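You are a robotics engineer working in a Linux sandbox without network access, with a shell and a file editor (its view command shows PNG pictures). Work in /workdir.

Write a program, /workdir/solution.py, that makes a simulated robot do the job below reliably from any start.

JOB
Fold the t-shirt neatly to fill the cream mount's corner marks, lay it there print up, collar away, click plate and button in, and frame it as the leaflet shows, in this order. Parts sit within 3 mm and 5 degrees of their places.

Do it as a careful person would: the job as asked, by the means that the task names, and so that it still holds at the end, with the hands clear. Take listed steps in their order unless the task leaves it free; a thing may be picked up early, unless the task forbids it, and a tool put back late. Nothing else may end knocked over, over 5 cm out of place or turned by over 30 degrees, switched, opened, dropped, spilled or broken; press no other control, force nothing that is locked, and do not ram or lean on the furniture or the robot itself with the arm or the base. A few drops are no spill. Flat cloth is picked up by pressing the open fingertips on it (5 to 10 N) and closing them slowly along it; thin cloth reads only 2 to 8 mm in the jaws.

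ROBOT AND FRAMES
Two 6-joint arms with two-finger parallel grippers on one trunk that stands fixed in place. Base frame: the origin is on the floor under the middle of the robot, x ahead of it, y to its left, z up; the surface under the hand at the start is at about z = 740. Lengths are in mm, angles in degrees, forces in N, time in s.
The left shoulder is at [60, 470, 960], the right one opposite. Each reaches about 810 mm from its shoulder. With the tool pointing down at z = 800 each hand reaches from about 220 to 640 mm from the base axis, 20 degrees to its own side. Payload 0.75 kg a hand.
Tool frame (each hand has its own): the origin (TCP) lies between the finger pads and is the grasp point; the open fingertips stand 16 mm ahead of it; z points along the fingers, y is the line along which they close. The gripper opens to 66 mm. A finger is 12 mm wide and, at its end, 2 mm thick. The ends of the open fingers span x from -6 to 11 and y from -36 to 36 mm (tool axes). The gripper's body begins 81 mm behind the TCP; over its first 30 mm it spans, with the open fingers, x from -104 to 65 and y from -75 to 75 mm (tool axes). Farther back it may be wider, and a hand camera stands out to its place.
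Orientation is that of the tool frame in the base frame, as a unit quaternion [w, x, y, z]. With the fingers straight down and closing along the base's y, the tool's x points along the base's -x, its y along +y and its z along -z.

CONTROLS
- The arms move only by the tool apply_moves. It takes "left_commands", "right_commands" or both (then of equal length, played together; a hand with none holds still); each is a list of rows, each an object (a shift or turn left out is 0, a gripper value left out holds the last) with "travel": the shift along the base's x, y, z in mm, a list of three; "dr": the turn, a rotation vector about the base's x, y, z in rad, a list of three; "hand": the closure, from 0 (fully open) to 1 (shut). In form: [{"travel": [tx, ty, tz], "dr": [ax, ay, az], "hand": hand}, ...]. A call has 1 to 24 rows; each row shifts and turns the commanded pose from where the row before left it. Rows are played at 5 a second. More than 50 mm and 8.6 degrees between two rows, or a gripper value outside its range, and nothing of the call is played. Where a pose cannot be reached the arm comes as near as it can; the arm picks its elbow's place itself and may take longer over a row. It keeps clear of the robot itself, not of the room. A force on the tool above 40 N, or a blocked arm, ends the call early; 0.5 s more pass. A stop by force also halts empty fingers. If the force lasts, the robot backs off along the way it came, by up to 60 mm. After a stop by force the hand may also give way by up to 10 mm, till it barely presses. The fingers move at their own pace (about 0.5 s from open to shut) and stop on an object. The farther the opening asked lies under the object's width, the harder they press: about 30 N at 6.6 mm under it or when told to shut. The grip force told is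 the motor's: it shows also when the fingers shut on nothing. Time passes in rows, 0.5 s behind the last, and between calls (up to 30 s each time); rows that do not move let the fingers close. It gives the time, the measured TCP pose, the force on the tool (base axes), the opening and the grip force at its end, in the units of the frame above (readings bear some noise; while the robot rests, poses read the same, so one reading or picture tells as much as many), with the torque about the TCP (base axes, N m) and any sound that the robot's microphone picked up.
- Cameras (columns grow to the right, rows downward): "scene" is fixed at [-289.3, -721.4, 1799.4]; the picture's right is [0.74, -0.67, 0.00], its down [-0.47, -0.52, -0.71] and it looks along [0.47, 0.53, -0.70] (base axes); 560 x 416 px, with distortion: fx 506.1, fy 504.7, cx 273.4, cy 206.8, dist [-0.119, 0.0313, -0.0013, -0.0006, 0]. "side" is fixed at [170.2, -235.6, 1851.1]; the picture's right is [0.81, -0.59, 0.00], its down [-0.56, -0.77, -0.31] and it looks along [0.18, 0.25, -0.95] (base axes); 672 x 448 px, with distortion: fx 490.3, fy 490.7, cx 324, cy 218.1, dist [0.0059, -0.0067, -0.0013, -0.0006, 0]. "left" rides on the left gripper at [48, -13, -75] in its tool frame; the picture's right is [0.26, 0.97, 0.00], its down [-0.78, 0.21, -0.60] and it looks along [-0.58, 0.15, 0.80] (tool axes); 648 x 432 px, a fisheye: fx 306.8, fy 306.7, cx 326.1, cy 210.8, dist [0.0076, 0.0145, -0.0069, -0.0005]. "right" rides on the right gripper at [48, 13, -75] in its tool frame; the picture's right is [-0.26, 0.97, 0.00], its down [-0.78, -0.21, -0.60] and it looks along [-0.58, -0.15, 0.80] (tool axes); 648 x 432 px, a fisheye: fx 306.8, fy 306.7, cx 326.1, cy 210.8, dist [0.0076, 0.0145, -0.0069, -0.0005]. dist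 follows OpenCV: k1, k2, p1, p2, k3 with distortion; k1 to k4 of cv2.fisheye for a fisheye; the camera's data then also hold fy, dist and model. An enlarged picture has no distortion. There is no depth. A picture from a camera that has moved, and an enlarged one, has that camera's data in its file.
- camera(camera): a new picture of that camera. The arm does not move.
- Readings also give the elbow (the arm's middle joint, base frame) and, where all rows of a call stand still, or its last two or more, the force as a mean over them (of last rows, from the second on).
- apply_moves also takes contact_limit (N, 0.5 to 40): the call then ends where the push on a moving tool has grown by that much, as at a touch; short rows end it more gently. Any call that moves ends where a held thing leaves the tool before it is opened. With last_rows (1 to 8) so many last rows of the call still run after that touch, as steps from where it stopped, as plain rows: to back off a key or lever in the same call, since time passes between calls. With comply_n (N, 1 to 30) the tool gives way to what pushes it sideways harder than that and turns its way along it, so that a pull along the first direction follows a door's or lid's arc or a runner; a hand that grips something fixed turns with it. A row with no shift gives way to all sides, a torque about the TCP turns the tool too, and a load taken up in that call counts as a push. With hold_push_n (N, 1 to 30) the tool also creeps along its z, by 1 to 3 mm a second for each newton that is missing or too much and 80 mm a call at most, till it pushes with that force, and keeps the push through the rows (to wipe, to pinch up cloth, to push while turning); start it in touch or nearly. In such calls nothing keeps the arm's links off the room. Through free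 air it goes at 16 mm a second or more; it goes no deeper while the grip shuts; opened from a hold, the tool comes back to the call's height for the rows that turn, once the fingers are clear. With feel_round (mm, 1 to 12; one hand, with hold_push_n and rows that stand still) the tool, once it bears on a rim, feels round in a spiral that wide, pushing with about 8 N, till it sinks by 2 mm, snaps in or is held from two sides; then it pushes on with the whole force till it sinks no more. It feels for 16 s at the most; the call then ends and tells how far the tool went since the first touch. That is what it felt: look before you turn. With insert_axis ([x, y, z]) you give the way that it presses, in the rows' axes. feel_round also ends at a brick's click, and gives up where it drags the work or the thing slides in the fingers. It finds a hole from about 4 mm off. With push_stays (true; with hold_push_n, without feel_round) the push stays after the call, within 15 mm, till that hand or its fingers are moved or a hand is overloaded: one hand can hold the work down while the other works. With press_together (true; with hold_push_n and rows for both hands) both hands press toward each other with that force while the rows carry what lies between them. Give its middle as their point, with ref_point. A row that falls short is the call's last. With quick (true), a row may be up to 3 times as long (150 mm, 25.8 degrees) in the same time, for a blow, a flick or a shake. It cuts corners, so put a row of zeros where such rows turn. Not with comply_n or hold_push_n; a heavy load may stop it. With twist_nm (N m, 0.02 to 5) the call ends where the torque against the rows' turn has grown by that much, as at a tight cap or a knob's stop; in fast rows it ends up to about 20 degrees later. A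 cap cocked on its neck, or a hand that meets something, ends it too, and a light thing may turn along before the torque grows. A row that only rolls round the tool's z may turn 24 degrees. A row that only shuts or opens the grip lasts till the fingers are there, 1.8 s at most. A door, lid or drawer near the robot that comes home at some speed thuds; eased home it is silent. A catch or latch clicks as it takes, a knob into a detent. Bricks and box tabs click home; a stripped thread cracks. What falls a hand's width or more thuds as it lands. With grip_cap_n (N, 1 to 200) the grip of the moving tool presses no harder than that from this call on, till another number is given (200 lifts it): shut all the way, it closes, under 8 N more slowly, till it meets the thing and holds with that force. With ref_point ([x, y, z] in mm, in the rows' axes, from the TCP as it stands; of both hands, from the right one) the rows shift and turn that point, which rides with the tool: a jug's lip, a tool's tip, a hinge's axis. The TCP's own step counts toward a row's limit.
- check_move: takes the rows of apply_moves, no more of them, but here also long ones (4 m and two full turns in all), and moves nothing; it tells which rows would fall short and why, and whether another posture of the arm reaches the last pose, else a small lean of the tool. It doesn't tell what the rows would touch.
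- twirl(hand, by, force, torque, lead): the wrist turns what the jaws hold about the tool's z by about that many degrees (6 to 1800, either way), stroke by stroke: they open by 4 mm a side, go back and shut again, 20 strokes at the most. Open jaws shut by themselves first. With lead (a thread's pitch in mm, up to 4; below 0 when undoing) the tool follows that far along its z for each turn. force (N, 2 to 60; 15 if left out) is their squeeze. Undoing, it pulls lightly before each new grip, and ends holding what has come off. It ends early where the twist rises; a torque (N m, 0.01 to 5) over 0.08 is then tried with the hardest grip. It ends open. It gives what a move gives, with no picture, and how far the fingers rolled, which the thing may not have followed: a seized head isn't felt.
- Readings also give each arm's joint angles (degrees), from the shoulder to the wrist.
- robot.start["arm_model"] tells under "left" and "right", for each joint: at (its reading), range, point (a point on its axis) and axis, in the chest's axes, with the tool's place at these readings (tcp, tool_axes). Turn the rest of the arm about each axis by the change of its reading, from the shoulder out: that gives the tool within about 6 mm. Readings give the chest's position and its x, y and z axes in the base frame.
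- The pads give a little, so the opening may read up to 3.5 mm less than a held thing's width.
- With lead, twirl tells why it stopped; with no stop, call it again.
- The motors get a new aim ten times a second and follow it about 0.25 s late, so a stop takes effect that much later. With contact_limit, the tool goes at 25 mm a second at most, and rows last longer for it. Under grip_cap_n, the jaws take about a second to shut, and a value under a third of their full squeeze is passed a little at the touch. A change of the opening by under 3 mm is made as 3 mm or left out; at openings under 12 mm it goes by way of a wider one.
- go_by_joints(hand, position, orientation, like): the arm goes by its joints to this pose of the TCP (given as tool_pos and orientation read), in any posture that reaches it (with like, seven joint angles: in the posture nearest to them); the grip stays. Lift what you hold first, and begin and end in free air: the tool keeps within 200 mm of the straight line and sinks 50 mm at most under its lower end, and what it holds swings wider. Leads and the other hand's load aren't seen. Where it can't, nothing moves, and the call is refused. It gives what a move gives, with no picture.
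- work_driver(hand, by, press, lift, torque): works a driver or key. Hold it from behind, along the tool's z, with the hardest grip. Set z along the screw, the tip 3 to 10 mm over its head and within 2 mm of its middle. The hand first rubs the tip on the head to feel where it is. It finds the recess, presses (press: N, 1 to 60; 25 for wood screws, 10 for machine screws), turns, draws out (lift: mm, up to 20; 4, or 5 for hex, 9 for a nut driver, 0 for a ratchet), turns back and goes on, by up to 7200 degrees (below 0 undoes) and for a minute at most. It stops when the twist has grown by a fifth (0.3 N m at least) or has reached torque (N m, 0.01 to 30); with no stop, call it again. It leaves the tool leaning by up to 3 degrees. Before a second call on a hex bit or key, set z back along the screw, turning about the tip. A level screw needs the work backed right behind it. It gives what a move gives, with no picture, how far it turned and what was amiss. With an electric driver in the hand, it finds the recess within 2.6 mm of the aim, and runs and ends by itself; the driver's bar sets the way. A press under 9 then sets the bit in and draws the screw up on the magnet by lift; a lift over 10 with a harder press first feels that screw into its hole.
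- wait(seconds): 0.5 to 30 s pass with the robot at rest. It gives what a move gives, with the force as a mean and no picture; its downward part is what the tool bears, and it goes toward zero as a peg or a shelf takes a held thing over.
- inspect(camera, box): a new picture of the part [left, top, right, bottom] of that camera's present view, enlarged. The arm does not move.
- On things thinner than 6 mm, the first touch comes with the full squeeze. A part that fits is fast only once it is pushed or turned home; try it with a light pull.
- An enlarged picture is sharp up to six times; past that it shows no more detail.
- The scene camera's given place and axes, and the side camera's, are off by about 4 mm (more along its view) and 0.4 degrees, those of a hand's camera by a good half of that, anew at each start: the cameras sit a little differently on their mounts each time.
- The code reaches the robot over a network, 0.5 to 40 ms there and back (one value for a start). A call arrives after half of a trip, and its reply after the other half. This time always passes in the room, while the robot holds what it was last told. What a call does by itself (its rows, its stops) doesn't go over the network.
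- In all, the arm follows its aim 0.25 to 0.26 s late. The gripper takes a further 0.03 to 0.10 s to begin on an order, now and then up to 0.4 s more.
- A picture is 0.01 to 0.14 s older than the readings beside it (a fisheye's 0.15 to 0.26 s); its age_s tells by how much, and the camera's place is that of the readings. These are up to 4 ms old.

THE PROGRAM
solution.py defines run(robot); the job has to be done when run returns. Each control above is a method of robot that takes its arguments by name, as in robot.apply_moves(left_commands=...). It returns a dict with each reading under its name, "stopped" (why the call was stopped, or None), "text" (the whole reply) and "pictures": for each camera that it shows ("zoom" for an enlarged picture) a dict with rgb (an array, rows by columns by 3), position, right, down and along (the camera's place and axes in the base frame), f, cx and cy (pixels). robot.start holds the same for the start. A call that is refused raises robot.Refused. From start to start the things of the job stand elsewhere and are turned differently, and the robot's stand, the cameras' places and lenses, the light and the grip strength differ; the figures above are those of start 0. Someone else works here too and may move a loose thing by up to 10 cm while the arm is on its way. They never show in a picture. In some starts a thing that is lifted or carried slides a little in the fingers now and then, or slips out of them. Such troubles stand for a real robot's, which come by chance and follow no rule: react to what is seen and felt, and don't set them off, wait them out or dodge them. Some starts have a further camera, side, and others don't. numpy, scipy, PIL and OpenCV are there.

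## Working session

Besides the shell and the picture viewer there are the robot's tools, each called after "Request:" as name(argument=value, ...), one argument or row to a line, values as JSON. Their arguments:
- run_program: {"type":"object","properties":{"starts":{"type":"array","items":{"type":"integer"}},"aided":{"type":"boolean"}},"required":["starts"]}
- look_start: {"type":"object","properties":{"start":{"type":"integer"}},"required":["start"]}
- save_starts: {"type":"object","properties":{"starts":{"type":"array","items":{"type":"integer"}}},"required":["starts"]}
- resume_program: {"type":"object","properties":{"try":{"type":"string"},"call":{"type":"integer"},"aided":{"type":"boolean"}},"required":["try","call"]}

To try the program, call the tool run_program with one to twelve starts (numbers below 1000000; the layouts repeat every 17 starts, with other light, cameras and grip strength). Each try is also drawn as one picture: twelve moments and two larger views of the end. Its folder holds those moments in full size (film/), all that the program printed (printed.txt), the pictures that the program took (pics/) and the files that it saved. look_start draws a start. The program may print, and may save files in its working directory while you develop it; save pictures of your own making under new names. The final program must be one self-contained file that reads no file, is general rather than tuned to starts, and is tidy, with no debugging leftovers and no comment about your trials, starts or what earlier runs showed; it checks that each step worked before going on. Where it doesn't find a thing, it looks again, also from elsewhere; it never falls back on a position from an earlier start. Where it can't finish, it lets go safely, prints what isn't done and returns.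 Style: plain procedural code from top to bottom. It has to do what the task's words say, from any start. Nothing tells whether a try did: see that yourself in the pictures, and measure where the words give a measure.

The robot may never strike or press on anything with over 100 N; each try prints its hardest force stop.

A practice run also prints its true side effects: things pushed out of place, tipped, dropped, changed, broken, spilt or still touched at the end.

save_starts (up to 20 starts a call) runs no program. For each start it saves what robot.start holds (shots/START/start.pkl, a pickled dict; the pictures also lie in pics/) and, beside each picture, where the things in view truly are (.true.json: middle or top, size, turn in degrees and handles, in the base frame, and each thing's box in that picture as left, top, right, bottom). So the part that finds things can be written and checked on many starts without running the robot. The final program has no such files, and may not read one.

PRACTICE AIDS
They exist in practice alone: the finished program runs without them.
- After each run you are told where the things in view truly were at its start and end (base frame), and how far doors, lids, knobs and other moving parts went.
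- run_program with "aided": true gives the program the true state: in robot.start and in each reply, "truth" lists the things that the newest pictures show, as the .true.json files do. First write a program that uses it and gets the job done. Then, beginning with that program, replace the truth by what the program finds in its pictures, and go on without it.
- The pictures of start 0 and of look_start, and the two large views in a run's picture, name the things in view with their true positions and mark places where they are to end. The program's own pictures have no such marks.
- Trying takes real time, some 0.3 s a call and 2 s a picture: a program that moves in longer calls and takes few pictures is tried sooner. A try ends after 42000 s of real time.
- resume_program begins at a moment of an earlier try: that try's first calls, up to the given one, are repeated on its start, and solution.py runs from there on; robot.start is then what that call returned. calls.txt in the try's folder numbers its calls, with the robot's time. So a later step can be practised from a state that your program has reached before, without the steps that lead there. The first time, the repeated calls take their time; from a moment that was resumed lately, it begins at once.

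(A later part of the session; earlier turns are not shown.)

```bash
cd /workdir; cat dev/base.py dev/p_1vision.py
```

```text
"""Folds the t-shirt onto the mount, clicks plate and button in and sets the frame round it."""
import re
from types import SimpleNamespace

import cv2
import numpy as np
from scipy.optimize import least_squares
from scipy.spatial import cKDTree
from scipy.spatial.transform import Rotation

HANDS = ('left', 'right')
SIDE = {'left': 1, 'right': -1}
UP = np.array([0.0, 0.0, 1.0])
TABLE = 740.0
BOARD = TABLE + 9
TIP = 16.0
UPPER_ARM, FOREARM, WRIST, ELBOW_SET = 305.9, 300.0, 199.8, 11.3
STIFFNESS = 1000 * np.array([230, 230, 200, 80, 80, 80])

robot = None
S = SimpleNamespace()


class Stuck(Exception):
    """A step of the job could not be done."""


# ---------------------------------------------------------------- geometry

def vec(*a):
    return np.array(a, float)


def norm(v):
    return float(np.linalg.norm(v))


def unit(v):
    return np.asarray(v, float) / max(norm(v), 1e-9)


def turn(rotation_vector):
    return Rotation.from_rotvec(rotation_vector).as_matrix()


def rotvec(R):
    return Rotation.from_matrix(R).as_rotvec()


def about_up(angle):
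    return turn(UP * np.radians(angle))


def heading(angle):
    return about_up(angle)[:, 0]


def angle_of(v):
    return float(np.degrees(np.arctan2(v[1], v[0])))


def nearest(angle, to, period=180):
    return to + (angle - to + period / 2) % period - period / 2


def level(p, z=TABLE):
    return vec(p[0], p[1], z)


def mirrored(half):
    return np.vstack([half, (half * (1, -1))[::-1]])


def attitude(yaw=0.0, lean=(0.0, 0.0)):
    """Fingers down, turned by yaw from closing along y, tips leaning toward lean (degrees, in x and y)."""
    return turn(np.radians([lean[1], -lean[0], 0.0])) @ about_up(yaw) @ np.diag([-1.0, 1.0, -1.0])


# ---------------------------------------------------------------- the arms

def shoulder(hand):
    return vec(60, 470 * SIDE[hand], 960)


def bearing(hand, p):
    return angle_of(np.asarray(p, float) - shoulder(hand))


def posture(hand, p, R):
    """Elbow and wrist for a tool pose, and the arm's margin to being stretched out or straight in the wrist."""
    wrist = p - WRIST * R[:, 2]
    w = wrist - shoulder(hand)
    d, outward = norm(w), unit(level(w, 0))
    spread = np.arccos(np.clip((UPPER_ARM ** 2 + d * d - FOREARM ** 2) / (2 * UPPER_ARM * d), -1, 1))
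    tilt = np.arctan2(norm(w[:2]), w[2]) - spread
    elbow = shoulder(hand) + UPPER_ARM * (np.sin(tilt) * outward + np.cos(tilt) * UP)
    forearm_lean, tool_lean = (np.degrees(np.arctan2(v @ outward, -v[2])) for v in (wrist - elbow, R[:, 2]))
    return elbow, wrist, min(UPPER_ARM + FOREARM - 4 - d, 4 * (67 + ELBOW_SET - np.degrees(tilt)), forearm_lean - tool_lean)


def arm_effects(hand, p, R, point):
    """Shift of a point on the tool and turn of the tool, for a radian of each joint and a mm of the arm's foot."""
    elbow, wrist, _ = posture(hand, p, R)
    across, forearm = heading(bearing(hand, wrist) + 90), unit(wrist - elbow)
    axes = [(shoulder(hand), UP), (shoulder(hand), across), (elbow, across), (wrist, forearm),
            (wrist, unit(np.cross(forearm, R[:, 2]))), (wrist, R[:, 2])]
    return np.c_[np.transpose([np.r_[np.cross(axis, point - origin), axis] for origin, axis in axes]), np.eye(6, 3)]


def offset_pose(hand, p, R, sign):
    """From a pose as read to the true one (sign 1) or back (sign -1)."""
    x = sign * arm_effects(hand, p, R, p) @ S.arm_error[hand]
    return p + x[:3], turn(x[3:]) @ R


def read_pose(hand):
    w, x, y, z = S.now[hand + '_orientation']
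    return vec(*S.now[hand + '_tool_pos']), Rotation.from_quat([x, y, z, w]).as_matrix()


def pose(hand):
    """True place of the fingertips' middle, and attitude."""
    p, R = offset_pose(hand, *read_pose(hand), 1)
    return p + TIP * R[:, 2], R


def tip_of(hand):
    return pose(hand)[0]


def aim_of(hand):
    return S.aim[hand][0]


def gap(hand):
    return S.now[hand + '_finger_gap']


def note(reply):
    S.now.update({k: v for k, v in reply.items() if k != 'pictures'})
    S.clicks += bool(re.search(r'heard.*(snap|click)', reply['text']))
    return reply


def command_for(hand, p, R, push):
    """The pose to command so that the arm comes to read p, R while its fingertips push down with a force.

    It leads by the joints' sag, by their friction and by how far they yield to that force.
    """
    J = arm_effects(hand, p, R, p)[:, :6]
    before, Q = S.reading[hand]
    weights = np.repeat([1, 200], 3)
    turned = np.linalg.lstsq(J * weights[:, None], np.r_[p - before, rotvec(R @ Q.T)] * weights, rcond=0.02)[0]
    S.sense[hand], S.reading[hand] = np.clip(S.sense[hand] + np.degrees(turned) / 0.12, -1, 1), (p, R)
    elbow, wrist, _ = posture(hand, p, R)
    reach, forearm = norm((wrist - shoulder(hand))[:2]), norm((wrist - elbow)[:2])
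    sag, play = vec(0, -0.0024 * reach, -0.002 * forearm, 0, 0, 0), vec(0.28, 0.0013 * reach, 0.0019 * forearm, 0.06, 0.12, 0.28)
    yielded = -push * arm_effects(hand, p, R, p + TIP * R[:, 2])[2, :6] / STIFFNESS
    lead = J @ (np.radians(sag + play * S.sense[hand]) + yielded)
    return p + lead[:3], turn(lead[3:]) @ R


def take_stand(hand, keep_aim=False):
    """Reckons the next rows from where the hand has got to."""
    if not keep_aim:
        S.aim[hand], S.push[hand] = pose(hand), 0.0
    S.reading[hand] = read_pose(hand)
    S.sent[hand] = command_for(hand, *read_pose(hand), S.push[hand])


def begin(given):
    global robot
    robot = given
    S.now, S.reading, S.sent, S.aim, S.opening, S.push = {}, {}, {}, {}, {}, {}
    S.sense = {h: np.zeros(6) for h in HANDS}
    S.arm_error = {h: np.zeros(9) for h in HANDS}
    S.lens_error = {name: np.zeros(6) for name in robot.start['pictures']}
    S.cameras = {name: {**c, 'rgb': None, 'size': c['rgb'].shape[1::-1]} for name, c in robot.start['pictures'].items()}
    S.tint = {name: tint_of(c) for name, c in robot.start['pictures'].items()}
    S.clicks, S.shirt_laid, S.seen = 0, False, {}
    note(robot.start)
    for h in HANDS:
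        take_stand(h)
        S.opening[h] = min(gap(h), 66.0)


def spare_reach(hand, tip, R):
    return posture(hand, tip - TIP * R[:, 2], R)[2]


def within_reach(hand, tip, R):
    """The attitude, leant outward or inward as little as the arm needs to get to this point."""
    axis, leant = heading(bearing(hand, tip) - 90), []
    for angle in sorted(range(-35, 55), key=abs):
        leant.append(turn(np.radians(angle) * axis) @ R)
        if spare_reach(hand, tip, leant[-1]) > 8:
            return leant[-1]
    return max(leant, key=lambda each: spare_reach(hand, tip, each))


def way(tip=None, R=None, opening=None, push=0.0, speed=240.0, rows=1):
    """A waypoint of the fingertips; place, attitude and opening stay as they are if left out."""
    return SimpleNamespace(state=(tip, R, opening, push), speed=speed, rows=rows)


def wrist_turn(hand, start, end):
    """The turn about the vertical between two poses, the way round that the wrist's range allows."""
    first, last = (nearest(angle_of(-R[:, 0]), bearing(hand, tip), 360) for tip, R, *_ in (start, end))
    return last - first


def round_foot(hand, tip):
    """The point, pushed out of the circle that the arm's own foot takes up."""
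    outward = level(tip - shoulder(hand), 0)
    return tip + max(190 - norm(outward), 0) * unit(outward)


def plan(legs):
    """Poses, openings and pushes, row by row, for legs that each give a waypoint by hand. The hands keep in step."""
    hands = [h for h in HANDS if any(h in leg for leg in legs)]
    at = {h: (*S.aim[h], S.opening[h], S.push[h]) for h in hands}
    steps = []
    for leg in legs:
        to = {**at, **{h: tuple(old if new is None else new for old, new in zip(at[h], w.state)) for h, w in leg.items()}}
        spin = {h: wrist_turn(h, at[h], to[h]) for h in hands}
        lean = {h: rotvec(about_up(-spin[h]) @ to[h][1] @ at[h][1].T) for h in hands}
        n = int(np.ceil(max(max(w.rows, norm(to[h][0] - at[h][0]) * 5 / w.speed - 1e-6, np.hypot(spin[h], np.degrees(norm(lean[h]))) / 8)
                            for h, w in leg.items())))
        for s in np.arange(1, n + 1) / n:
            step = {}
            for h in hands:
                tip, opening, push = (at[h][i] + s * (to[h][i] - at[h][i]) for i in (0, 2, 3))
                tip = round_foot(h, tip)
                step[h] = (tip, within_reach(h, tip, about_up(s * spin[h]) @ turn(s * lean[h]) @ at[h][1]), opening, push)
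            steps.append(step)
        at = to
    return steps


def rows_for(step):
    """Command rows by hand that lead to one planned step, each within a row's limits."""
    moves = {}
    for h, (tip, R, opening, push) in step.items():
        p, Q = command_for(h, *offset_pose(h, tip - TIP * R[:, 2], R, -1), push)
        moves[h] = (p - S.sent[h][0], rotvec(Q @ S.sent[h][1].T), 1 - float(np.clip(opening, 0, 66)) / 66)
        S.sent[h], S.aim[h], S.opening[h], S.push[h] = (p, Q), (tip, R), opening, push
    n = 1 + int(max(max(norm(shift) / 49.9, np.degrees(norm(spin)) / 8.55) for shift, spin, _ in moves.values()))
    return n * [{h: {'travel': (shift / n).tolist(), 'dr': (spin / n).tolist(), 'hand': closure}
                 for h, (shift, spin, closure) in moves.items()}]


def move(legs, **options):
    """Plays the legs, going on past any step that falls short. False if the robot was stopped."""
    steps = plan(legs)
    hands = list(steps[0])
    while steps:
        rows = [(index, row) for index, step in enumerate(steps) for row in rows_for(step)]
        for played in (rows[first:first + 24] for first in range(0, len(rows), 24)):
            reply = note(robot.apply_moves(**{h + '_commands': [row[h] for _, row in played] for h in hands}, **options))
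            short = re.search(r'out of reach.*?row (\d+)', reply['text'])
            if short or reply['stopped']:
                break
        for h in hands:
            take_stand(h, keep_aim=not reply['stopped'])
        if reply['stopped']:
            return False
        steps = steps[played[int(short[1]) - 1 if short else -1][0] + 1:]
    return True


def go(hand, *ways, **options):
    return move([{hand: w} for w in ways], **options)


def go_both(*pairs, **options):
    return move([dict(zip(HANDS, pair)) for pair in pairs], **options)


def settle(*hands, within=1.5, degrees=1.0, rounds=3):
    """Goes on toward their aims till the hands rest there."""
    for _ in range(rounds):
        off = [h for h in hands if norm((aim_of(h) - tip_of(h)) * (1, 1, 0.6)) > within
               or np.degrees(norm(rotvec(S.aim[h][1] @ pose(h)[1].T))) > degrees]
        if not off or not move([{h: way() for h in off}]):
            break


def home_in(hand, tip, R, within=0.6):
    """Comes down to a pose, each time by the same way, so that the joints' friction errs alike and can be allowed for."""
    aside = 5 * heading(bearing(hand, tip) + 135)
    for _ in range(3):
        go(hand, way(tip + aside + 8 * UP, R), way(), way(tip + 8 * UP), way(tip, speed=20))
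        if norm((tip_of(hand) - tip)[:2]) < within:
            break
    S.aim[hand] = level(tip_of(hand), tip[2]), pose(hand)[1]


# ---------------------------------------------------------------- cameras

def project(c, points):
    d = np.asarray(points, float) - c['position']
    x, y, z = d @ c['right'], d @ c['down'], d @ c['along']
    k = c.get('dist')
    if c.get('model') == 'fisheye':
        r = np.maximum(np.hypot(x, y), 1e-9)
        t = np.minimum(np.arctan2(r, z), 1.5)
        g = t * (1 + k[0] * t ** 2 + k[1] * t ** 4 + k[2] * t ** 6 + k[3] * t ** 8) / r
        u, v = x * g, y * g
    else:
        z = np.maximum(z, 1e-3)
        u, v = x / z, y / z
        if k is not None:
            r2 = np.minimum(u * u + v * v, 1.5)
            g = 1 + k[0] * r2 + k[1] * r2 ** 2 + k[4] * r2 ** 3
            u, v = (u * g + 2 * k[2] * u * v + k[3] * (r2 + 2 * u * u),
                    v * g + k[2] * (r2 + 2 * v * v) + 2 * k[3] * u * v)
    return np.stack([c['f'] * u + c['cx'], c.get('fy', c['f']) * v + c['cy']], -1)


def sample(image, uv, border=np.nan):
    flat = np.asarray(uv, np.float32).reshape(len(uv), -1, 2)
    values = cv2.remap(image, flat[..., 0], flat[..., 1], cv2.INTER_LINEAR, borderValue=border)
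    return values.reshape(uv.shape[:-1] + image.shape[2:])


def moved(c, x):
    R = turn(x[3:])
    return {**c, 'position': c['position'] + x[:3], **{k: R @ c[k] for k in ('right', 'down', 'along')}}


def tint_of(c):
    """Gains that give the table its usual green in a camera's pictures."""
    rgb = chart(c, vec(450, 0, TABLE), (200, 450), 4.0).rgb
    red, warm = hues(rgb)
    table = (abs(warm - red - 0.36) < 0.2) & (rgb[..., 1] > 50) & (rgb.max(-1) < 240)
    return np.exp([-np.median(np.r_[red[table] + 0.2, 0]), 0, np.median(np.r_[warm[table] - 0.15, 0])])


def corrected(name, c):
    """A picture without its colour cast and with its camera at the calibrated pose."""
    x = S.lens_error[name]
    if name in HANDS:
        p, R = read_pose(name)
        x = np.r_[R @ x[:3], R @ x[3:]] + arm_effects(name, p, R, c['position']) @ S.arm_error[name]
    if c['rgb'] is not None:
        c = {**c, 'rgb': np.where(c['rgb'] < 254, np.minimum(c['rgb'] * S.tint[name] + 0.5, 255), 255).astype(np.uint8)}
    return moved(c, x)


def picture(name):
    """A new picture. A hand's camera lags, so its arm is given time to come to rest."""
    if name in HANDS:
        note(robot.wait(seconds=0.5))
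        take_stand(name, keep_aim=True)
    return corrected(name, robot.camera(camera=name)['pictures'][name])


def enlarged(name, c, centre, half, axes=np.eye(3)):
    """An enlarged picture of a square in the plane of the first two axes, from the camera that c describes."""
    size = vec(*S.cameras[name]['size'])
    uv = project(c, centre + half * vec([1, 1, 0], [1, -1, 0], [-1, 1, 0], [-1, -1, 0]) @ axes.T)
    box = np.r_[np.clip(uv.min(0), 0, size - 40), np.clip(uv.max(0), 40, size)]
    return corrected(name, robot.inspect(camera=name, box=[int(v) for v in box])['pictures']['zoom'])


def fixed_cameras():
    """Names of the fixed cameras; first the overhead one, which looks down most steeply."""
    return sorted(set(S.cameras) - set(HANDS), key=lambda name: S.cameras[name]['along'][2])


def view(name, centre, half):
    return enlarged(name, corrected(name, S.cameras[name]), centre, half)


def chart(c, centre, half, step=1.0, axes=np.eye(3)):
    """The picture laid onto the plane through centre; rows go along the first axis, columns along the second."""
    s, t = (np.arange(-h, h + step / 2, step) for h in np.broadcast_to(half, 2))
    points = centre + np.stack(np.meshgrid(s, t, [0.0], indexing='ij'), -1)[:, :, 0] @ axes.T
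    return SimpleNamespace(rgb=sample(c['rgb'], project(c, points), 0), points=points, step=step)


def square_to(eye, centre):
    """Axes of the plane through a point that lies square to the line of sight; the third points at the eye."""
    toward = unit(eye - centre)
    across = unit(np.cross(UP, toward))
    return np.c_[np.cross(across, toward), across, toward]


def hues(rgb):
    """Logarithms of red over green and of green over blue."""
    v = np.log(cv2.blur(rgb.astype(np.float32), (3, 3)) + 2)
    return v[..., 0] - v[..., 1], v[..., 1] - v[..., 2]


def yellow(rgb):
    red, warm = hues(rgb)
    return (red > -0.07) & (warm - 0.7 * red > 0.42) & (rgb.max(-1) > 40)


def green(rgb):
    red, warm = hues(rgb)
    return (warm - red > 0.19) & (red < -0.04)


def blue(rgb):
    return (hues(rgb)[1] < -0.15) & (rgb[..., 2] > 30)


def white(rgb):
    red, warm = hues(rgb)
    return (abs(warm - red) < 0.19) & (abs(red) < 0.12) & (rgb[..., 1] > 70)


def dark(rgb):
    return ~green(rgb) & (abs(hues(rgb)[0]) < 0.25) & (rgb.max(-1) < 120)


def pale(rgb):
    red, warm = hues(rgb)
    return (red > -0.08) & (red < 0.25) & (abs(warm - 0.7 * red - 0.1) < 0.3) & (rgb[..., 1] > 0.45 * np.percentile(rgb[..., 1], 99))


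def disc(n):
    return cv2.getStructuringElement(cv2.MORPH_ELLIPSE, (int(n) | 1, int(n) | 1))


def opened(mask, n):
    return cv2.morphologyEx(mask.astype(np.uint8), cv2.MORPH_OPEN, disc(n)) > 0


def closed(mask, n):
    return cv2.morphologyEx(mask.astype(np.uint8), cv2.MORPH_CLOSE, disc(n)) > 0


def outlines(m, mask):
    """Outlines of the patches of a mask on a chart, in the base frame, the largest first."""
    found = cv2.findContours(mask.astype(np.uint8), cv2.RETR_LIST, cv2.CHAIN_APPROX_NONE)[0]
    return [m.points[line[:, 0, 1], line[:, 0, 0]] for line in sorted(found, key=cv2.contourArea, reverse=True)]


def area(line):
    return cv2.contourArea(line[:, :2].astype(np.float32))


def box_round(line, toward=0.0):
    """The tightest rectangle round an outline: middle, yaw (the one nearest to toward), length and width."""
    yaw = nearest(cv2.minAreaRect(line[:, :2].astype(np.float32))[2], toward, 90)
    local = line @ about_up(yaw)
    length, width = np.ptp(local[:, :2], axis=0)
    return SimpleNamespace(middle=about_up(yaw) @ (local.min(0) + local.max(0)) / 2, yaw=yaw, length=length, width=width)


def off_box(half):
    return lambda q: (abs(q[..., :2]) - half).max(-1)


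def best_match(m, mask, bands, reach, turn_step):
    """Where and how turned a pattern matches a mask best. bands gives its parts, each with what a full cover of it scores."""
    s = np.arange(-reach, reach + m.step / 2, m.step)
    grid = np.stack(np.meshgrid(s, s, [0.0], indexing='ij'), -1)[:, :, 0]
    best = SimpleNamespace(score=-np.inf)
    for yaw in range(-90, 90, turn_step):
        weights = sum(worth * band / band.sum() for worth, band in bands(grid @ about_up(yaw)))
        score = cv2.filter2D(mask.astype(np.float32), -1, weights, borderType=cv2.BORDER_REPLICATE)
        if score.max() > best.score:
            best = SimpleNamespace(score=score.max(), middle=m.points[np.unravel_index(score.argmax(), score.shape)], R=about_up(yaw))
    return best


def fit_solid(views, distance, height, top, R, spreads, scale):
    """Pose of an upright prism whose silhouette fits the outlines seen from each eye, and the outlines' misses.

    distance tells how far points lie outside its cross-section; spreads, how far off the first guess may be.
    """
    eyes = np.vstack([np.broadcast_to(eye, line.shape) for eye, line in views])
    rays = np.vstack([line for _, line in views]) - eyes

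    def misses(x, use):
        Q = turn(x[3:]) @ R
        start, ahead = (eyes[use] - top - x[:3]) @ Q, rays[use] @ Q
        return np.min([distance(start - ahead * (start[:, 2:] + depth) / ahead[:, 2:])
                       for depth in np.linspace(0, height, 7 if height else 1)], 0)

    def softened(y, use, tolerance):
        off = misses(y, use)
        return np.r_[np.sign(off) * np.sqrt(np.log1p((off / tolerance) ** 2) * 30 / max(len(off), 1)) * tolerance / scale, y / spreads]

    x, every = np.zeros(6), slice(None)
    for tolerance in (4 * scale, 2 * scale, scale):
        x = least_squares(softened, x, args=(abs(misses(x, every)) < 5 * tolerance, tolerance), x_scale=spreads, ftol=1e-4).x
    return SimpleNamespace(top=top + x[:3], R=turn(x[3:]) @ R, misses=abs(misses(x, every)))
```

```bash
cd /workdir; cat dev/p_6shirt.py; cat dev/devtools.py; cat dev/full.txt dev/full_noside.txt tools/b tools/t; ls runs | tail -30
```

```text
# ---------------------------------------------------------------- seeing the shirt

def cloth(m):
    """Mask of the shirt on a chart; in sunlight parts of its yellow are bleached."""
    off = m.points - S.mount
    beside_mount = (abs(off[..., :2]) > MOUNT + 20).any(-1) & (off[..., 0] < 180)
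    bleached = (m.rgb[..., 0] >= 250) & (m.rgb[..., 1] >= 235) & (beside_mount | (m.rgb[..., 1] >= 245) & (m.rgb[..., 2] < 190))
    mask = opened(closed(yellow(m.rgb) | bleached, 3), 7 / m.step)
    patches = cv2.connectedComponents(mask.astype(np.uint8))[1]
    return mask & (np.bincount(patches.ravel(), opened(yellow(m.rgb), 3).ravel()) * m.step ** 2 > 700)[patches]


def pictures_of(centre, half):
    """Pictures of a place, each taken when it is asked for. If there is one fixed camera only, a hand's comes after it."""
    for name in fixed_cameras():
        yield view(name, centre, half)
    if len(fixed_cameras()) == 1:
        hand = 'left' if centre[1] > S.mount[1] + 120 else 'right'
        outward = bearing(hand, centre)
        yield look_over(hand, centre - 200 * heading(outward), outward)


def find_shirt(centre, half=240, step=1.0):
    """The shirt's outline and area. Where an arm hides it from the overhead camera, another camera fills in."""
    for _ in range(2):
        mask, hidden = False, True
        for c in pictures_of(centre, np.max(half)):
            m = chart(c, centre, half, step)
            mask = mask | hidden & cloth(m)
            hidden = opened(~mask & ~green(m.rgb) & (m.rgb.max(-1) < 125), 25 / step)
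            if not (hidden & (cv2.dilate(mask.astype(np.uint8), disc(12 / step)) > 0)).any() and mask.any():
                break
        lines = [line for line in outlines(m, closed(mask, 5 / step)) if area(line) > 8000]
        if lines:
            return SimpleNamespace(line=lines[0])
        stand_back(*HANDS)
        half = np.max(half) + 150
    raise Stuck('the shirt was not found')


def along(polygon, step=3.0):
    """Points along a closed, level polygon."""
    polygon = np.c_[polygon, np.zeros(len(polygon))]
    return np.vstack([np.linspace(a, b, int(norm(b - a) / step) + 1, endpoint=False) for a, b in zip(polygon, np.roll(polygon, -1, 0))])


def fit_shape(line, model, guesses):
    """Origin and axes at which a model's points fit an outline best, and how far they lie off it."""
    tree, fits = cKDTree(line), []
    for origin, R in guesses:
        for _ in range(30):
            misses, index = tree.query(origin + model @ R.T)
            weights = 1 / (1 + (misses / 8) ** 2)
            a, b = np.average(model, 0, weights), np.average(line[index], 0, weights)
            H = (line[index] - b).T @ ((model - a) * weights[:, None])
            R = about_up(angle_of((H[0, 0] + H[1, 1], H[1, 0] - H[0, 1])))
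            origin = b - R @ a
        fits.append(SimpleNamespace(origin=origin, R=R, misses=misses))
    return min(fits, key=lambda fit: np.minimum(fit.misses, 25).mean())


def centred(line, model, yaws):
    return [(line.mean(0) - about_up(yaw) @ model.mean(0), about_up(yaw)) for yaw in yaws]


def farthest(line, near, direction, within=30):
    """The outline's tip in a direction, among its points near a place."""
    distance = np.linalg.norm((line - near)[:, :2], axis=1)
    points = line[distance < max(within, distance.min() + 5)]
    reach = points @ unit(direction)
    return points[reach > reach.max() - 1.5].mean(0)


HEAP = along(vec([0, 2], [-24, -36], [-22, -59], [55, -148], [96, -156], [127, -151], [171, -107], [180, -60], [171, 1],
                 [134, -1], [62, -13], [36, -24]))
FOLD = 69.0
FLAT = along(mirrored(vec([0, 126], [198, 130], [200, 156], [260, 156], [290, 140], [345, 42], [332, 18])))


def find_heap():
    """The heap's pose, the hem corner that sticks out of it and its sleeve tip."""
    S.watched = find_shirt(on_mount(-20, 300, TABLE + 5), (200, 320), 2.0).line.mean(0)
    stand_back(*HANDS)
    line = find_shirt(S.watched, 170).line
    heap = fit_shape(line, HEAP, centred(line, HEAP, range(0, 360, 20)))
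    heap.line, heap.yaw = line, angle_of(heap.R[:, 0])
    heap.corner = level(farthest(line, heap.origin, heap.R @ heading(130)))
    heap.sleeve = level(farthest(line, on_shirt(heap, 180, 0), heap.R @ heading(50), 45))
    say('heap', heap.origin, round(heap.yaw, 1), (heap.corner - heap.origin) @ heap.R, (heap.sleeve - heap.origin) @ heap.R, np.percentile(heap.misses, [50, 90]))
    return heap


def has_moved(heap):
    """Whether cloth shows well outside the outline that the heap had."""
    m = chart(view(fixed_cameras()[0], heap.line.mean(0), 220), heap.line.mean(0), 220, 2.0)
    before = heap.line[:, :2].astype(np.float32)
    line = np.vstack([heap.line] + [each for each in outlines(m, cloth(m)) if area(each) > 3000])
    outside = [cv2.pointPolygonTest(before, (float(x), float(y)), True) < -10 for x, y, _ in line[::3]]
    say('moved', sum(outside))
    return sum(outside) > 8


def on_shirt(shirt, s, d, z=TABLE):
    return level(shirt.origin + shirt.R @ vec(s, d, 0), z)


def side_edge(shirt, s, side):
    """How far from the middle line the shirt's edge lies on one side, this far from the hem."""
    local = (shirt.line - shirt.origin) @ shirt.R
    off = abs(local[:, 0] - s)
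    return (side * local[off < off.min() + 6, 1]).max()


def fold_zone():
    return vec(S.edge + 170, S.lane, TABLE + 5)


def fit_laid(shirt, model, guesses):
    """Fits a model to the outline of the laid-out shirt, and runs its middle line through the collar.

    The line keeps a little to the left, since the right side, folded last, makes the thicker edge.
    """
    vars(shirt).update(vars(fit_shape(shirt.line, model, guesses)))
    collar = np.mean([farthest(shirt.line, on_shirt(shirt, 345, 40 * side), shirt.R[:, 0], 28) for side in (1, -1)], 0)
    shirt.R = about_up(angle_of(collar + 4 * shirt.R[:, 1] - shirt.origin))


def find_laid():
    """The shirt as it lies spread out, face down."""
    shirt = find_shirt(fold_zone())
    fit_laid(shirt, FLAT, centred(shirt.line, FLAT, (-20, 0, 20)))
    say('flat', shirt.origin, round(angle_of(shirt.R[:, 0]), 1), round(area(shirt.line)), np.percentile(shirt.misses, [50, 90, 100]), edges(shirt))
    return shirt


def follow(shirt, folded):
    """Measures the shirt anew after the sides of these hands have been folded in."""
    right, left = (FOLD if h in folded else np.inf for h in HANDS[::-1])
    shirt.line = find_shirt(fold_zone()).line
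    fit_laid(shirt, np.clip(FLAT, (-np.inf, -right, 0), (np.inf, left, 0)), [(shirt.origin, shirt.R)])
    say('edges', shirt.origin, round(angle_of(shirt.R[:, 0]), 1), edges(shirt))


def widest(shirt, side, first, last):
    """Where on a stretch of one side the edge stands out farthest: how far from the hem and from the middle line."""
    local = (shirt.line - shirt.origin) @ shirt.R
    s, d = local[(local[:, 0] > first) & (local[:, 0] < last), :2].T * vec([1], [side])
    return s[d > d.max() - 4].mean(), d.max()


def hem_corner(shirt, side):
    """How far from the hem and from the middle line the hem's corner on one side lies."""
    s, d, _ = (farthest(shirt.line, on_shirt(shirt, 0, side * 126), shirt.R @ vec(-1, side, 0), 45) - shirt.origin) @ shirt.R
    return s, side * d


def find_packet(centre, toward):
    shirt = find_shirt(centre, 170)
    packet = box_round(shirt.line, toward)
    packet.line = shirt.line
    say('packet', packet.middle - centre, 'yaw %.1f size %.0f %.0f fill %.2f' % (packet.yaw, packet.length, packet.width, area(shirt.line) / packet.length / packet.width))
    return packet


def shows_print():
    """Whether the white and blue of the print show between the mount's corner marks."""
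    charts = (chart(view(name, S.mount, 130), on_mount(0, 0, BOARD + 25), MARKS - 10) for name in fixed_cameras())
    return any((hues(m.rgb)[1] < 0.03).sum() > 120 for m in charts)


# ---- development harness
import pickle, time, os, sys, glob, copy, json
class Logged:
    def __init__(s, r, n=0):
        s.r, s.n, s.start, s.Refused = r, n, r.start, r.Refused
        s.t0 = time.time(); s.pending = False
        s.log = open('log.txt', 'w')
    def flush(s):
        if s.pending:
            os.makedirs('state', exist_ok=True)
            pickle.dump({**vars(S), **s.after}, open('state/%d.pkl' % s.n, 'wb'))
    def __getattr__(s, name):
        f = getattr(s.r, name)
        def call(**k):
            s.flush()
            t = time.time(); rep = f(**k); s.n += 1; s.pending = True
            s.after = copy.deepcopy({k: getattr(S, k) for k in ('sent', 'aim', 'opening', 'sense', 'reading', 'push')})
            s.after['_fix'] = [(h, not rep['stopped']) for h in HANDS if h + '_commands' in k]
            o = {a: (len(b) if a.endswith('commands') else b) for a, b in k.items()}
            line = '#%d %s %s real %.1f/%.0f' % (s.n, name, o, time.time() - t, time.time() - s.t0)
            if 'time_s' in rep:
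                line += ' t=%.1f' % rep['time_s']
                for h in HANDS:
                    if h + '_commands' in k or name == 'wait':
                        S.now.update({a: b for a, b in rep.items() if a != 'pictures'}); line += ' | %s %s e%s F%s g%.1f' % (h[0], tip_of(h).round().astype(int).tolist(), (tip_of(h) - aim_of(h)).round(1).tolist(), [round(f) for f in rep[h + '_contact_force']], rep[h + '_finger_gap'])
                extra = [l for l in rep['text'].split('\n') if not l.startswith(('time_s', 'left_', 'right_', 'chest')) and 'joints allow' not in l and not l.startswith('stops so far') or 'stopped' in l]
                line += ' ' + str(extra) if extra else ''
            if rep.get('stopped'): line += ' STOP ' + str(rep['stopped'])
            s.log.write(line + '\n'); s.log.flush()
            os.makedirs('shots', exist_ok=True)
            for c, p in rep.get('pictures', {}).items():
                q = dict(p); q['rgb'] = cv2.imencode('.jpg', p['rgb'][:, :, ::-1], [cv2.IMWRITE_JPEG_QUALITY, 97])[1]
                pickle.dump({'cam': q, 'name': k.get('camera'), 'zoom': c == 'zoom', 'now': {a: b for a, b in S.now.items() if a not in ('text', 'arm_model')}, 'truth': rep.get('truth'), 'S': {a: b for a, b in vars(S).items() if a not in ('now', 'truth')}}, open('shots/%d.pkl' % s.n, 'wb'))
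            if name == 'camera' and sys._getframe(2).f_code.co_name in ('two_views', 'look_from') and hasattr(S, 'lane'): keep('frame3', rep['pictures'][k['camera']])
            if name == 'inspect':
                fr = sys._getframe(1); names = []
                while fr: names.append(fr.f_code.co_name); fr = fr.f_back
                tag = next(n for n in names if n not in ('enlarged', 'view', 'find_shirt', 'close_look', 'frame_near', 'locate_frame', 'sight_frame', 'two_views') and n[0] != '<')
                if tag not in ('look_for', 'calibrate', 'snap'): keep(tag.replace('_', '') + {'scene': '2', 'left': '3'}.get(k['camera'], ''), rep['pictures']['zoom'])
            if rep.get('truth'): S.truth = {**getattr(S, 'truth', {}), **{t['name'].split()[-1]: t for t in rep['truth']}}
            return rep
        return call
def force(hand): return vec(*S.now[hand + '_contact_force'])
def say(*a):
    robot.log.write(' '.join(str(x) for x in a) + '\n'); robot.log.flush()
def dev_begin(r, run=None, call=0, state=None):
    global robot
    np.set_printoptions(precision=1, suppress=True, linewidth=200)
    if run is None:
        begin(Logged(r))
    else:
        robot = Logged(r, call)
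        vars(S).update(pickle.load(open('/workdir/runs/%s/state/%d.pkl' % (run, state or call), 'rb')))
        vars(S).setdefault('clicks', 0); vars(S).setdefault('seen', {}); vars(S).setdefault('shirt_laid', False); vars(S).setdefault('watched', S.mount)
        for h, keep_aim in vars(S).pop('_fix'): take_stand(h, keep_aim)
    if r.start.get('truth'): S.truth = {**getattr(S, 'truth', {}), **{t['name'].split()[-1]: t for t in r.start['truth']}}
def keep(name, c):
    cv2.imwrite('v_%03d_%s.png' % (robot.n, name), c['rgb'][:, :, ::-1]); return c
def snap(name, centre=(460, 30, 745), half=230, cam=None):
    return keep(name, view(cam or fixed_cameras()[0], vec(*centre), half))
def shirt():
    t = S.truth['t-shirt']; say('shirt', {k: t.get(k) for k in ('centre', 'own_corners', 'neck', 'lies_open', 'top_z')}); return t
def edges(shirt): return [[round(side_edge(shirt, s, side)) for s in (15, 100, 180, 255, 310)] for side in (1, -1)]
def caught():
    snap('held', aim_of('right'), 150)
    if not hasattr(S, 'truth'): return
    own = vec(*S.truth['t-shirt']['own_corners']); return own[0] - tip_of('right'), own[3] - tip_of('right'), own[1] - tip_of('left')
def laid():
    snap('oblique', S.mount, 140, fixed_cameras()[-1])
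    if not hasattr(S, 'truth'): return
    t = S.truth['t-shirt']; return (vec(*t['corners']) - S.mount)[:, :2].round().tolist(), vec(*t['neck']) - S.mount, t['top_z']
def main(r, *steps):
    try:
        for step in steps: step()
        say('FINISHED')
    except Stuck as e: say('STUCK', e); print('STUCK', e)
    except Exception:
        import traceback; say('CRASH', traceback.format_exc()); print('CRASH')
def rigid(): main(robot, lambda: click_in('plate'), lambda: click_in('button'), set_frame)
def start_no(): return int(os.getcwd().split('start')[-1].split('_')[0])
def run_no(): return int(os.path.basename(os.getcwd()).split('_')[0])
def layout_truth():
    th = {}
    for f in glob.glob('/workdir/shots/%d/pics/*.true.json' % (start_no() % 17)):
        for t in json.load(open(f))['things']: th[t['name'].split()[-1]] = t
    S.truth = {**th, **getattr(S, 'truth', {})}
def done(): robot.flush()
def angles(hand, p, R):
    e, w, spare = posture(hand, p, R); az = bearing(hand, w); o = heading(az)
    up = np.degrees(np.arctan2((e - shoulder(hand)) @ o, (e - shoulder(hand))[2])); fore = np.arctan2((w - e) @ o, (w - e)[2])
    roll, pitch, spin = Rotation.from_matrix((about_up(az) @ turn([0, fore, 0])).T @ R).as_euler('ZYZ', degrees=True)
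    return vec(az, up - ELBOW_SET, np.degrees(fore) - up + ELBOW_SET, roll, pitch, spin, spare)
def body_points(tip, R, opening):
    op = opening / 2; P = []
    for lo, hi in (((-25, -77, -100), (25, 77, -65)), ((-110, -27, -135), (-45, 27, -92)), ((42, -25, -92), (67, 25, -68)), ((-35, -35, -230), (35, 35, -100)), ((-27, -op - 26, -62), (27, op + 26, -50)), ((-6, -op - 2, 14), (8, op + 2, 16))):
        P.append(np.stack(np.meshgrid(*[np.linspace(a, b, max(2, int((b - a) / 14) + 1)) for a, b in zip(lo, hi)]), -1).reshape(-1, 3))
    return np.vstack(P) @ R.T + tip - TIP * R[:, 2]
_plan = plan
def plan(legs):
    from scipy.spatial import cKDTree
    steps = _plan(legs); worst = 999; told = set()
    for i, st in enumerate(steps):
        for h, (tip, R, g, _) in st.items():
            q = angles(h, tip - TIP * R[:, 2], R)
            if h not in told and not (q[6] > -1 and 12 < q[4] < 125 and abs(q[5]) < 173 and abs(q[3]) < 100 and q[2] < 172): say('UNREACHABLE', h, i, tip, q); told.add(h)
        both = [(st.get(h) or (*S.aim[h], S.opening[h]))[:3] for h in HANDS]
        if norm(both[0][0] - both[1][0]) < 330:
            d = cKDTree(body_points(*both[0])).query(body_points(*both[1]))[0].min()
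            if d < worst: worst, k = d, i
    if worst < 22: say('CLOSE', round(worst), 'row', k)
    return steps
def true_part(name, part):
    t = getattr(S, 'truth', {}).get(name)
    if not t: return ''
    MT={0:(410,-247),1:(510,-248),2:(510,-348),3:(460,-198),4:(510,-448),5:(460,-298),6:(460,-298),7:(460,-298),8:(460,-498),9:(510,-248),10:(510,-248),11:(510,-248),12:(460,-198),13:(460,-298),14:(560,-398),15:(460,-298),16:(510,-248)}
    return 'TRUE tilt %d err %s' % (t['tilt'], part.top - 8.5 * part.R[:, 2] - (vec(*t['centre']) + S.mount - vec(*MT[start_no() % 17], BOARD)))
job = run
def run(r):
    global begin
    dev_begin(r); begin=lambda g: None
    main(r,lambda: job(robot)); done()
job = run
def run(r):
    global begin
    if start_no() % 3 == 0: r.start['pictures'].pop('side', None)
    dev_begin(r); begin=lambda g: None
    main(r,lambda: job(robot)); done()
#!/bin/bash
# usage: tools/b exp.py  (experiment on stdin if no file)
cd /workdir
cat dev/base.py $(ls dev/p_*.py 2>/dev/null) dev/devtools.py > solution.py
cat >> solution.py
python3 -m py_compile solution.py && date
#!/usr/bin/env python3
# builds the tidy solution.py
import ast,glob,re,sys,builtins
src=''.join(open(f).read() for f in ['/workdir/dev/base.py']+sorted(glob.glob('/workdir/dev/p_*.py')))
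src=''.join(l for l in src.splitlines(True) if not re.match(r'\s*say\(',l))
tree=ast.parse(src)
open(sys.argv[1] if len(sys.argv)>1 else '/workdir/solution.py','w').write(src)
loads=[n.id for n in ast.walk(tree) if isinstance(n,ast.Name) and isinstance(n.ctx,ast.Load)]
top=set()
for n in tree.body:
    if isinstance(n,(ast.FunctionDef,ast.ClassDef)): names=[n.name]
    elif isinstance(n,ast.Assign): names=[x.id for t in n.targets for x in ast.walk(t) if isinstance(x,ast.Name)]
    elif isinstance(n,(ast.Import,ast.ImportFrom)): names=[a.asname or a.name for a in n.names]
    else: names=[]
    for x in names:
        if x in top: print('twice',x)
        top.add(x)
        if x not in loads and x!='run': print('unused',x)
for n in tree.body:
    if isinstance(n,ast.FunctionDef):
        st={x.id for x in ast.walk(n) if isinstance(x,ast.Name) and isinstance(x.ctx,ast.Store)}|{x.arg for x in ast.walk(n) if isinstance(x,ast.arg)}|{x.name for x in ast.walk(n) if isinstance(x,(ast.FunctionDef,ast.ExceptHandler)) and x is not n}
        ld={x.id for x in ast.walk(n) if isinstance(x,ast.Name) and isinstance(x.ctx,ast.Load)}
        for x in st-ld-{'_','robot'}: print('unused local',n.name,x)
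        for x in ld-st-top-set(dir(builtins)): print('UNDEFINED',n.name,x)
        for x in (st&top)-{'robot'}: print('shadows',n.name,x)
print(len(src.splitlines()),'lines; longest',max(map(len,src.splitlines())))
069_start411
069_start412
069_start413
069_start414
070_start408
071_start408
072_start500
072_start501
072_start502
072_start503
072_start504
072_start505
072_start506
072_start507
072_start508
072_start509
072_start510
072_start511
073_start512
073_start513
073_start514
073_start515
073_start516
073_start517
073_start518
073_start524
073_start525
073_start526
073_start527
073_start528
```

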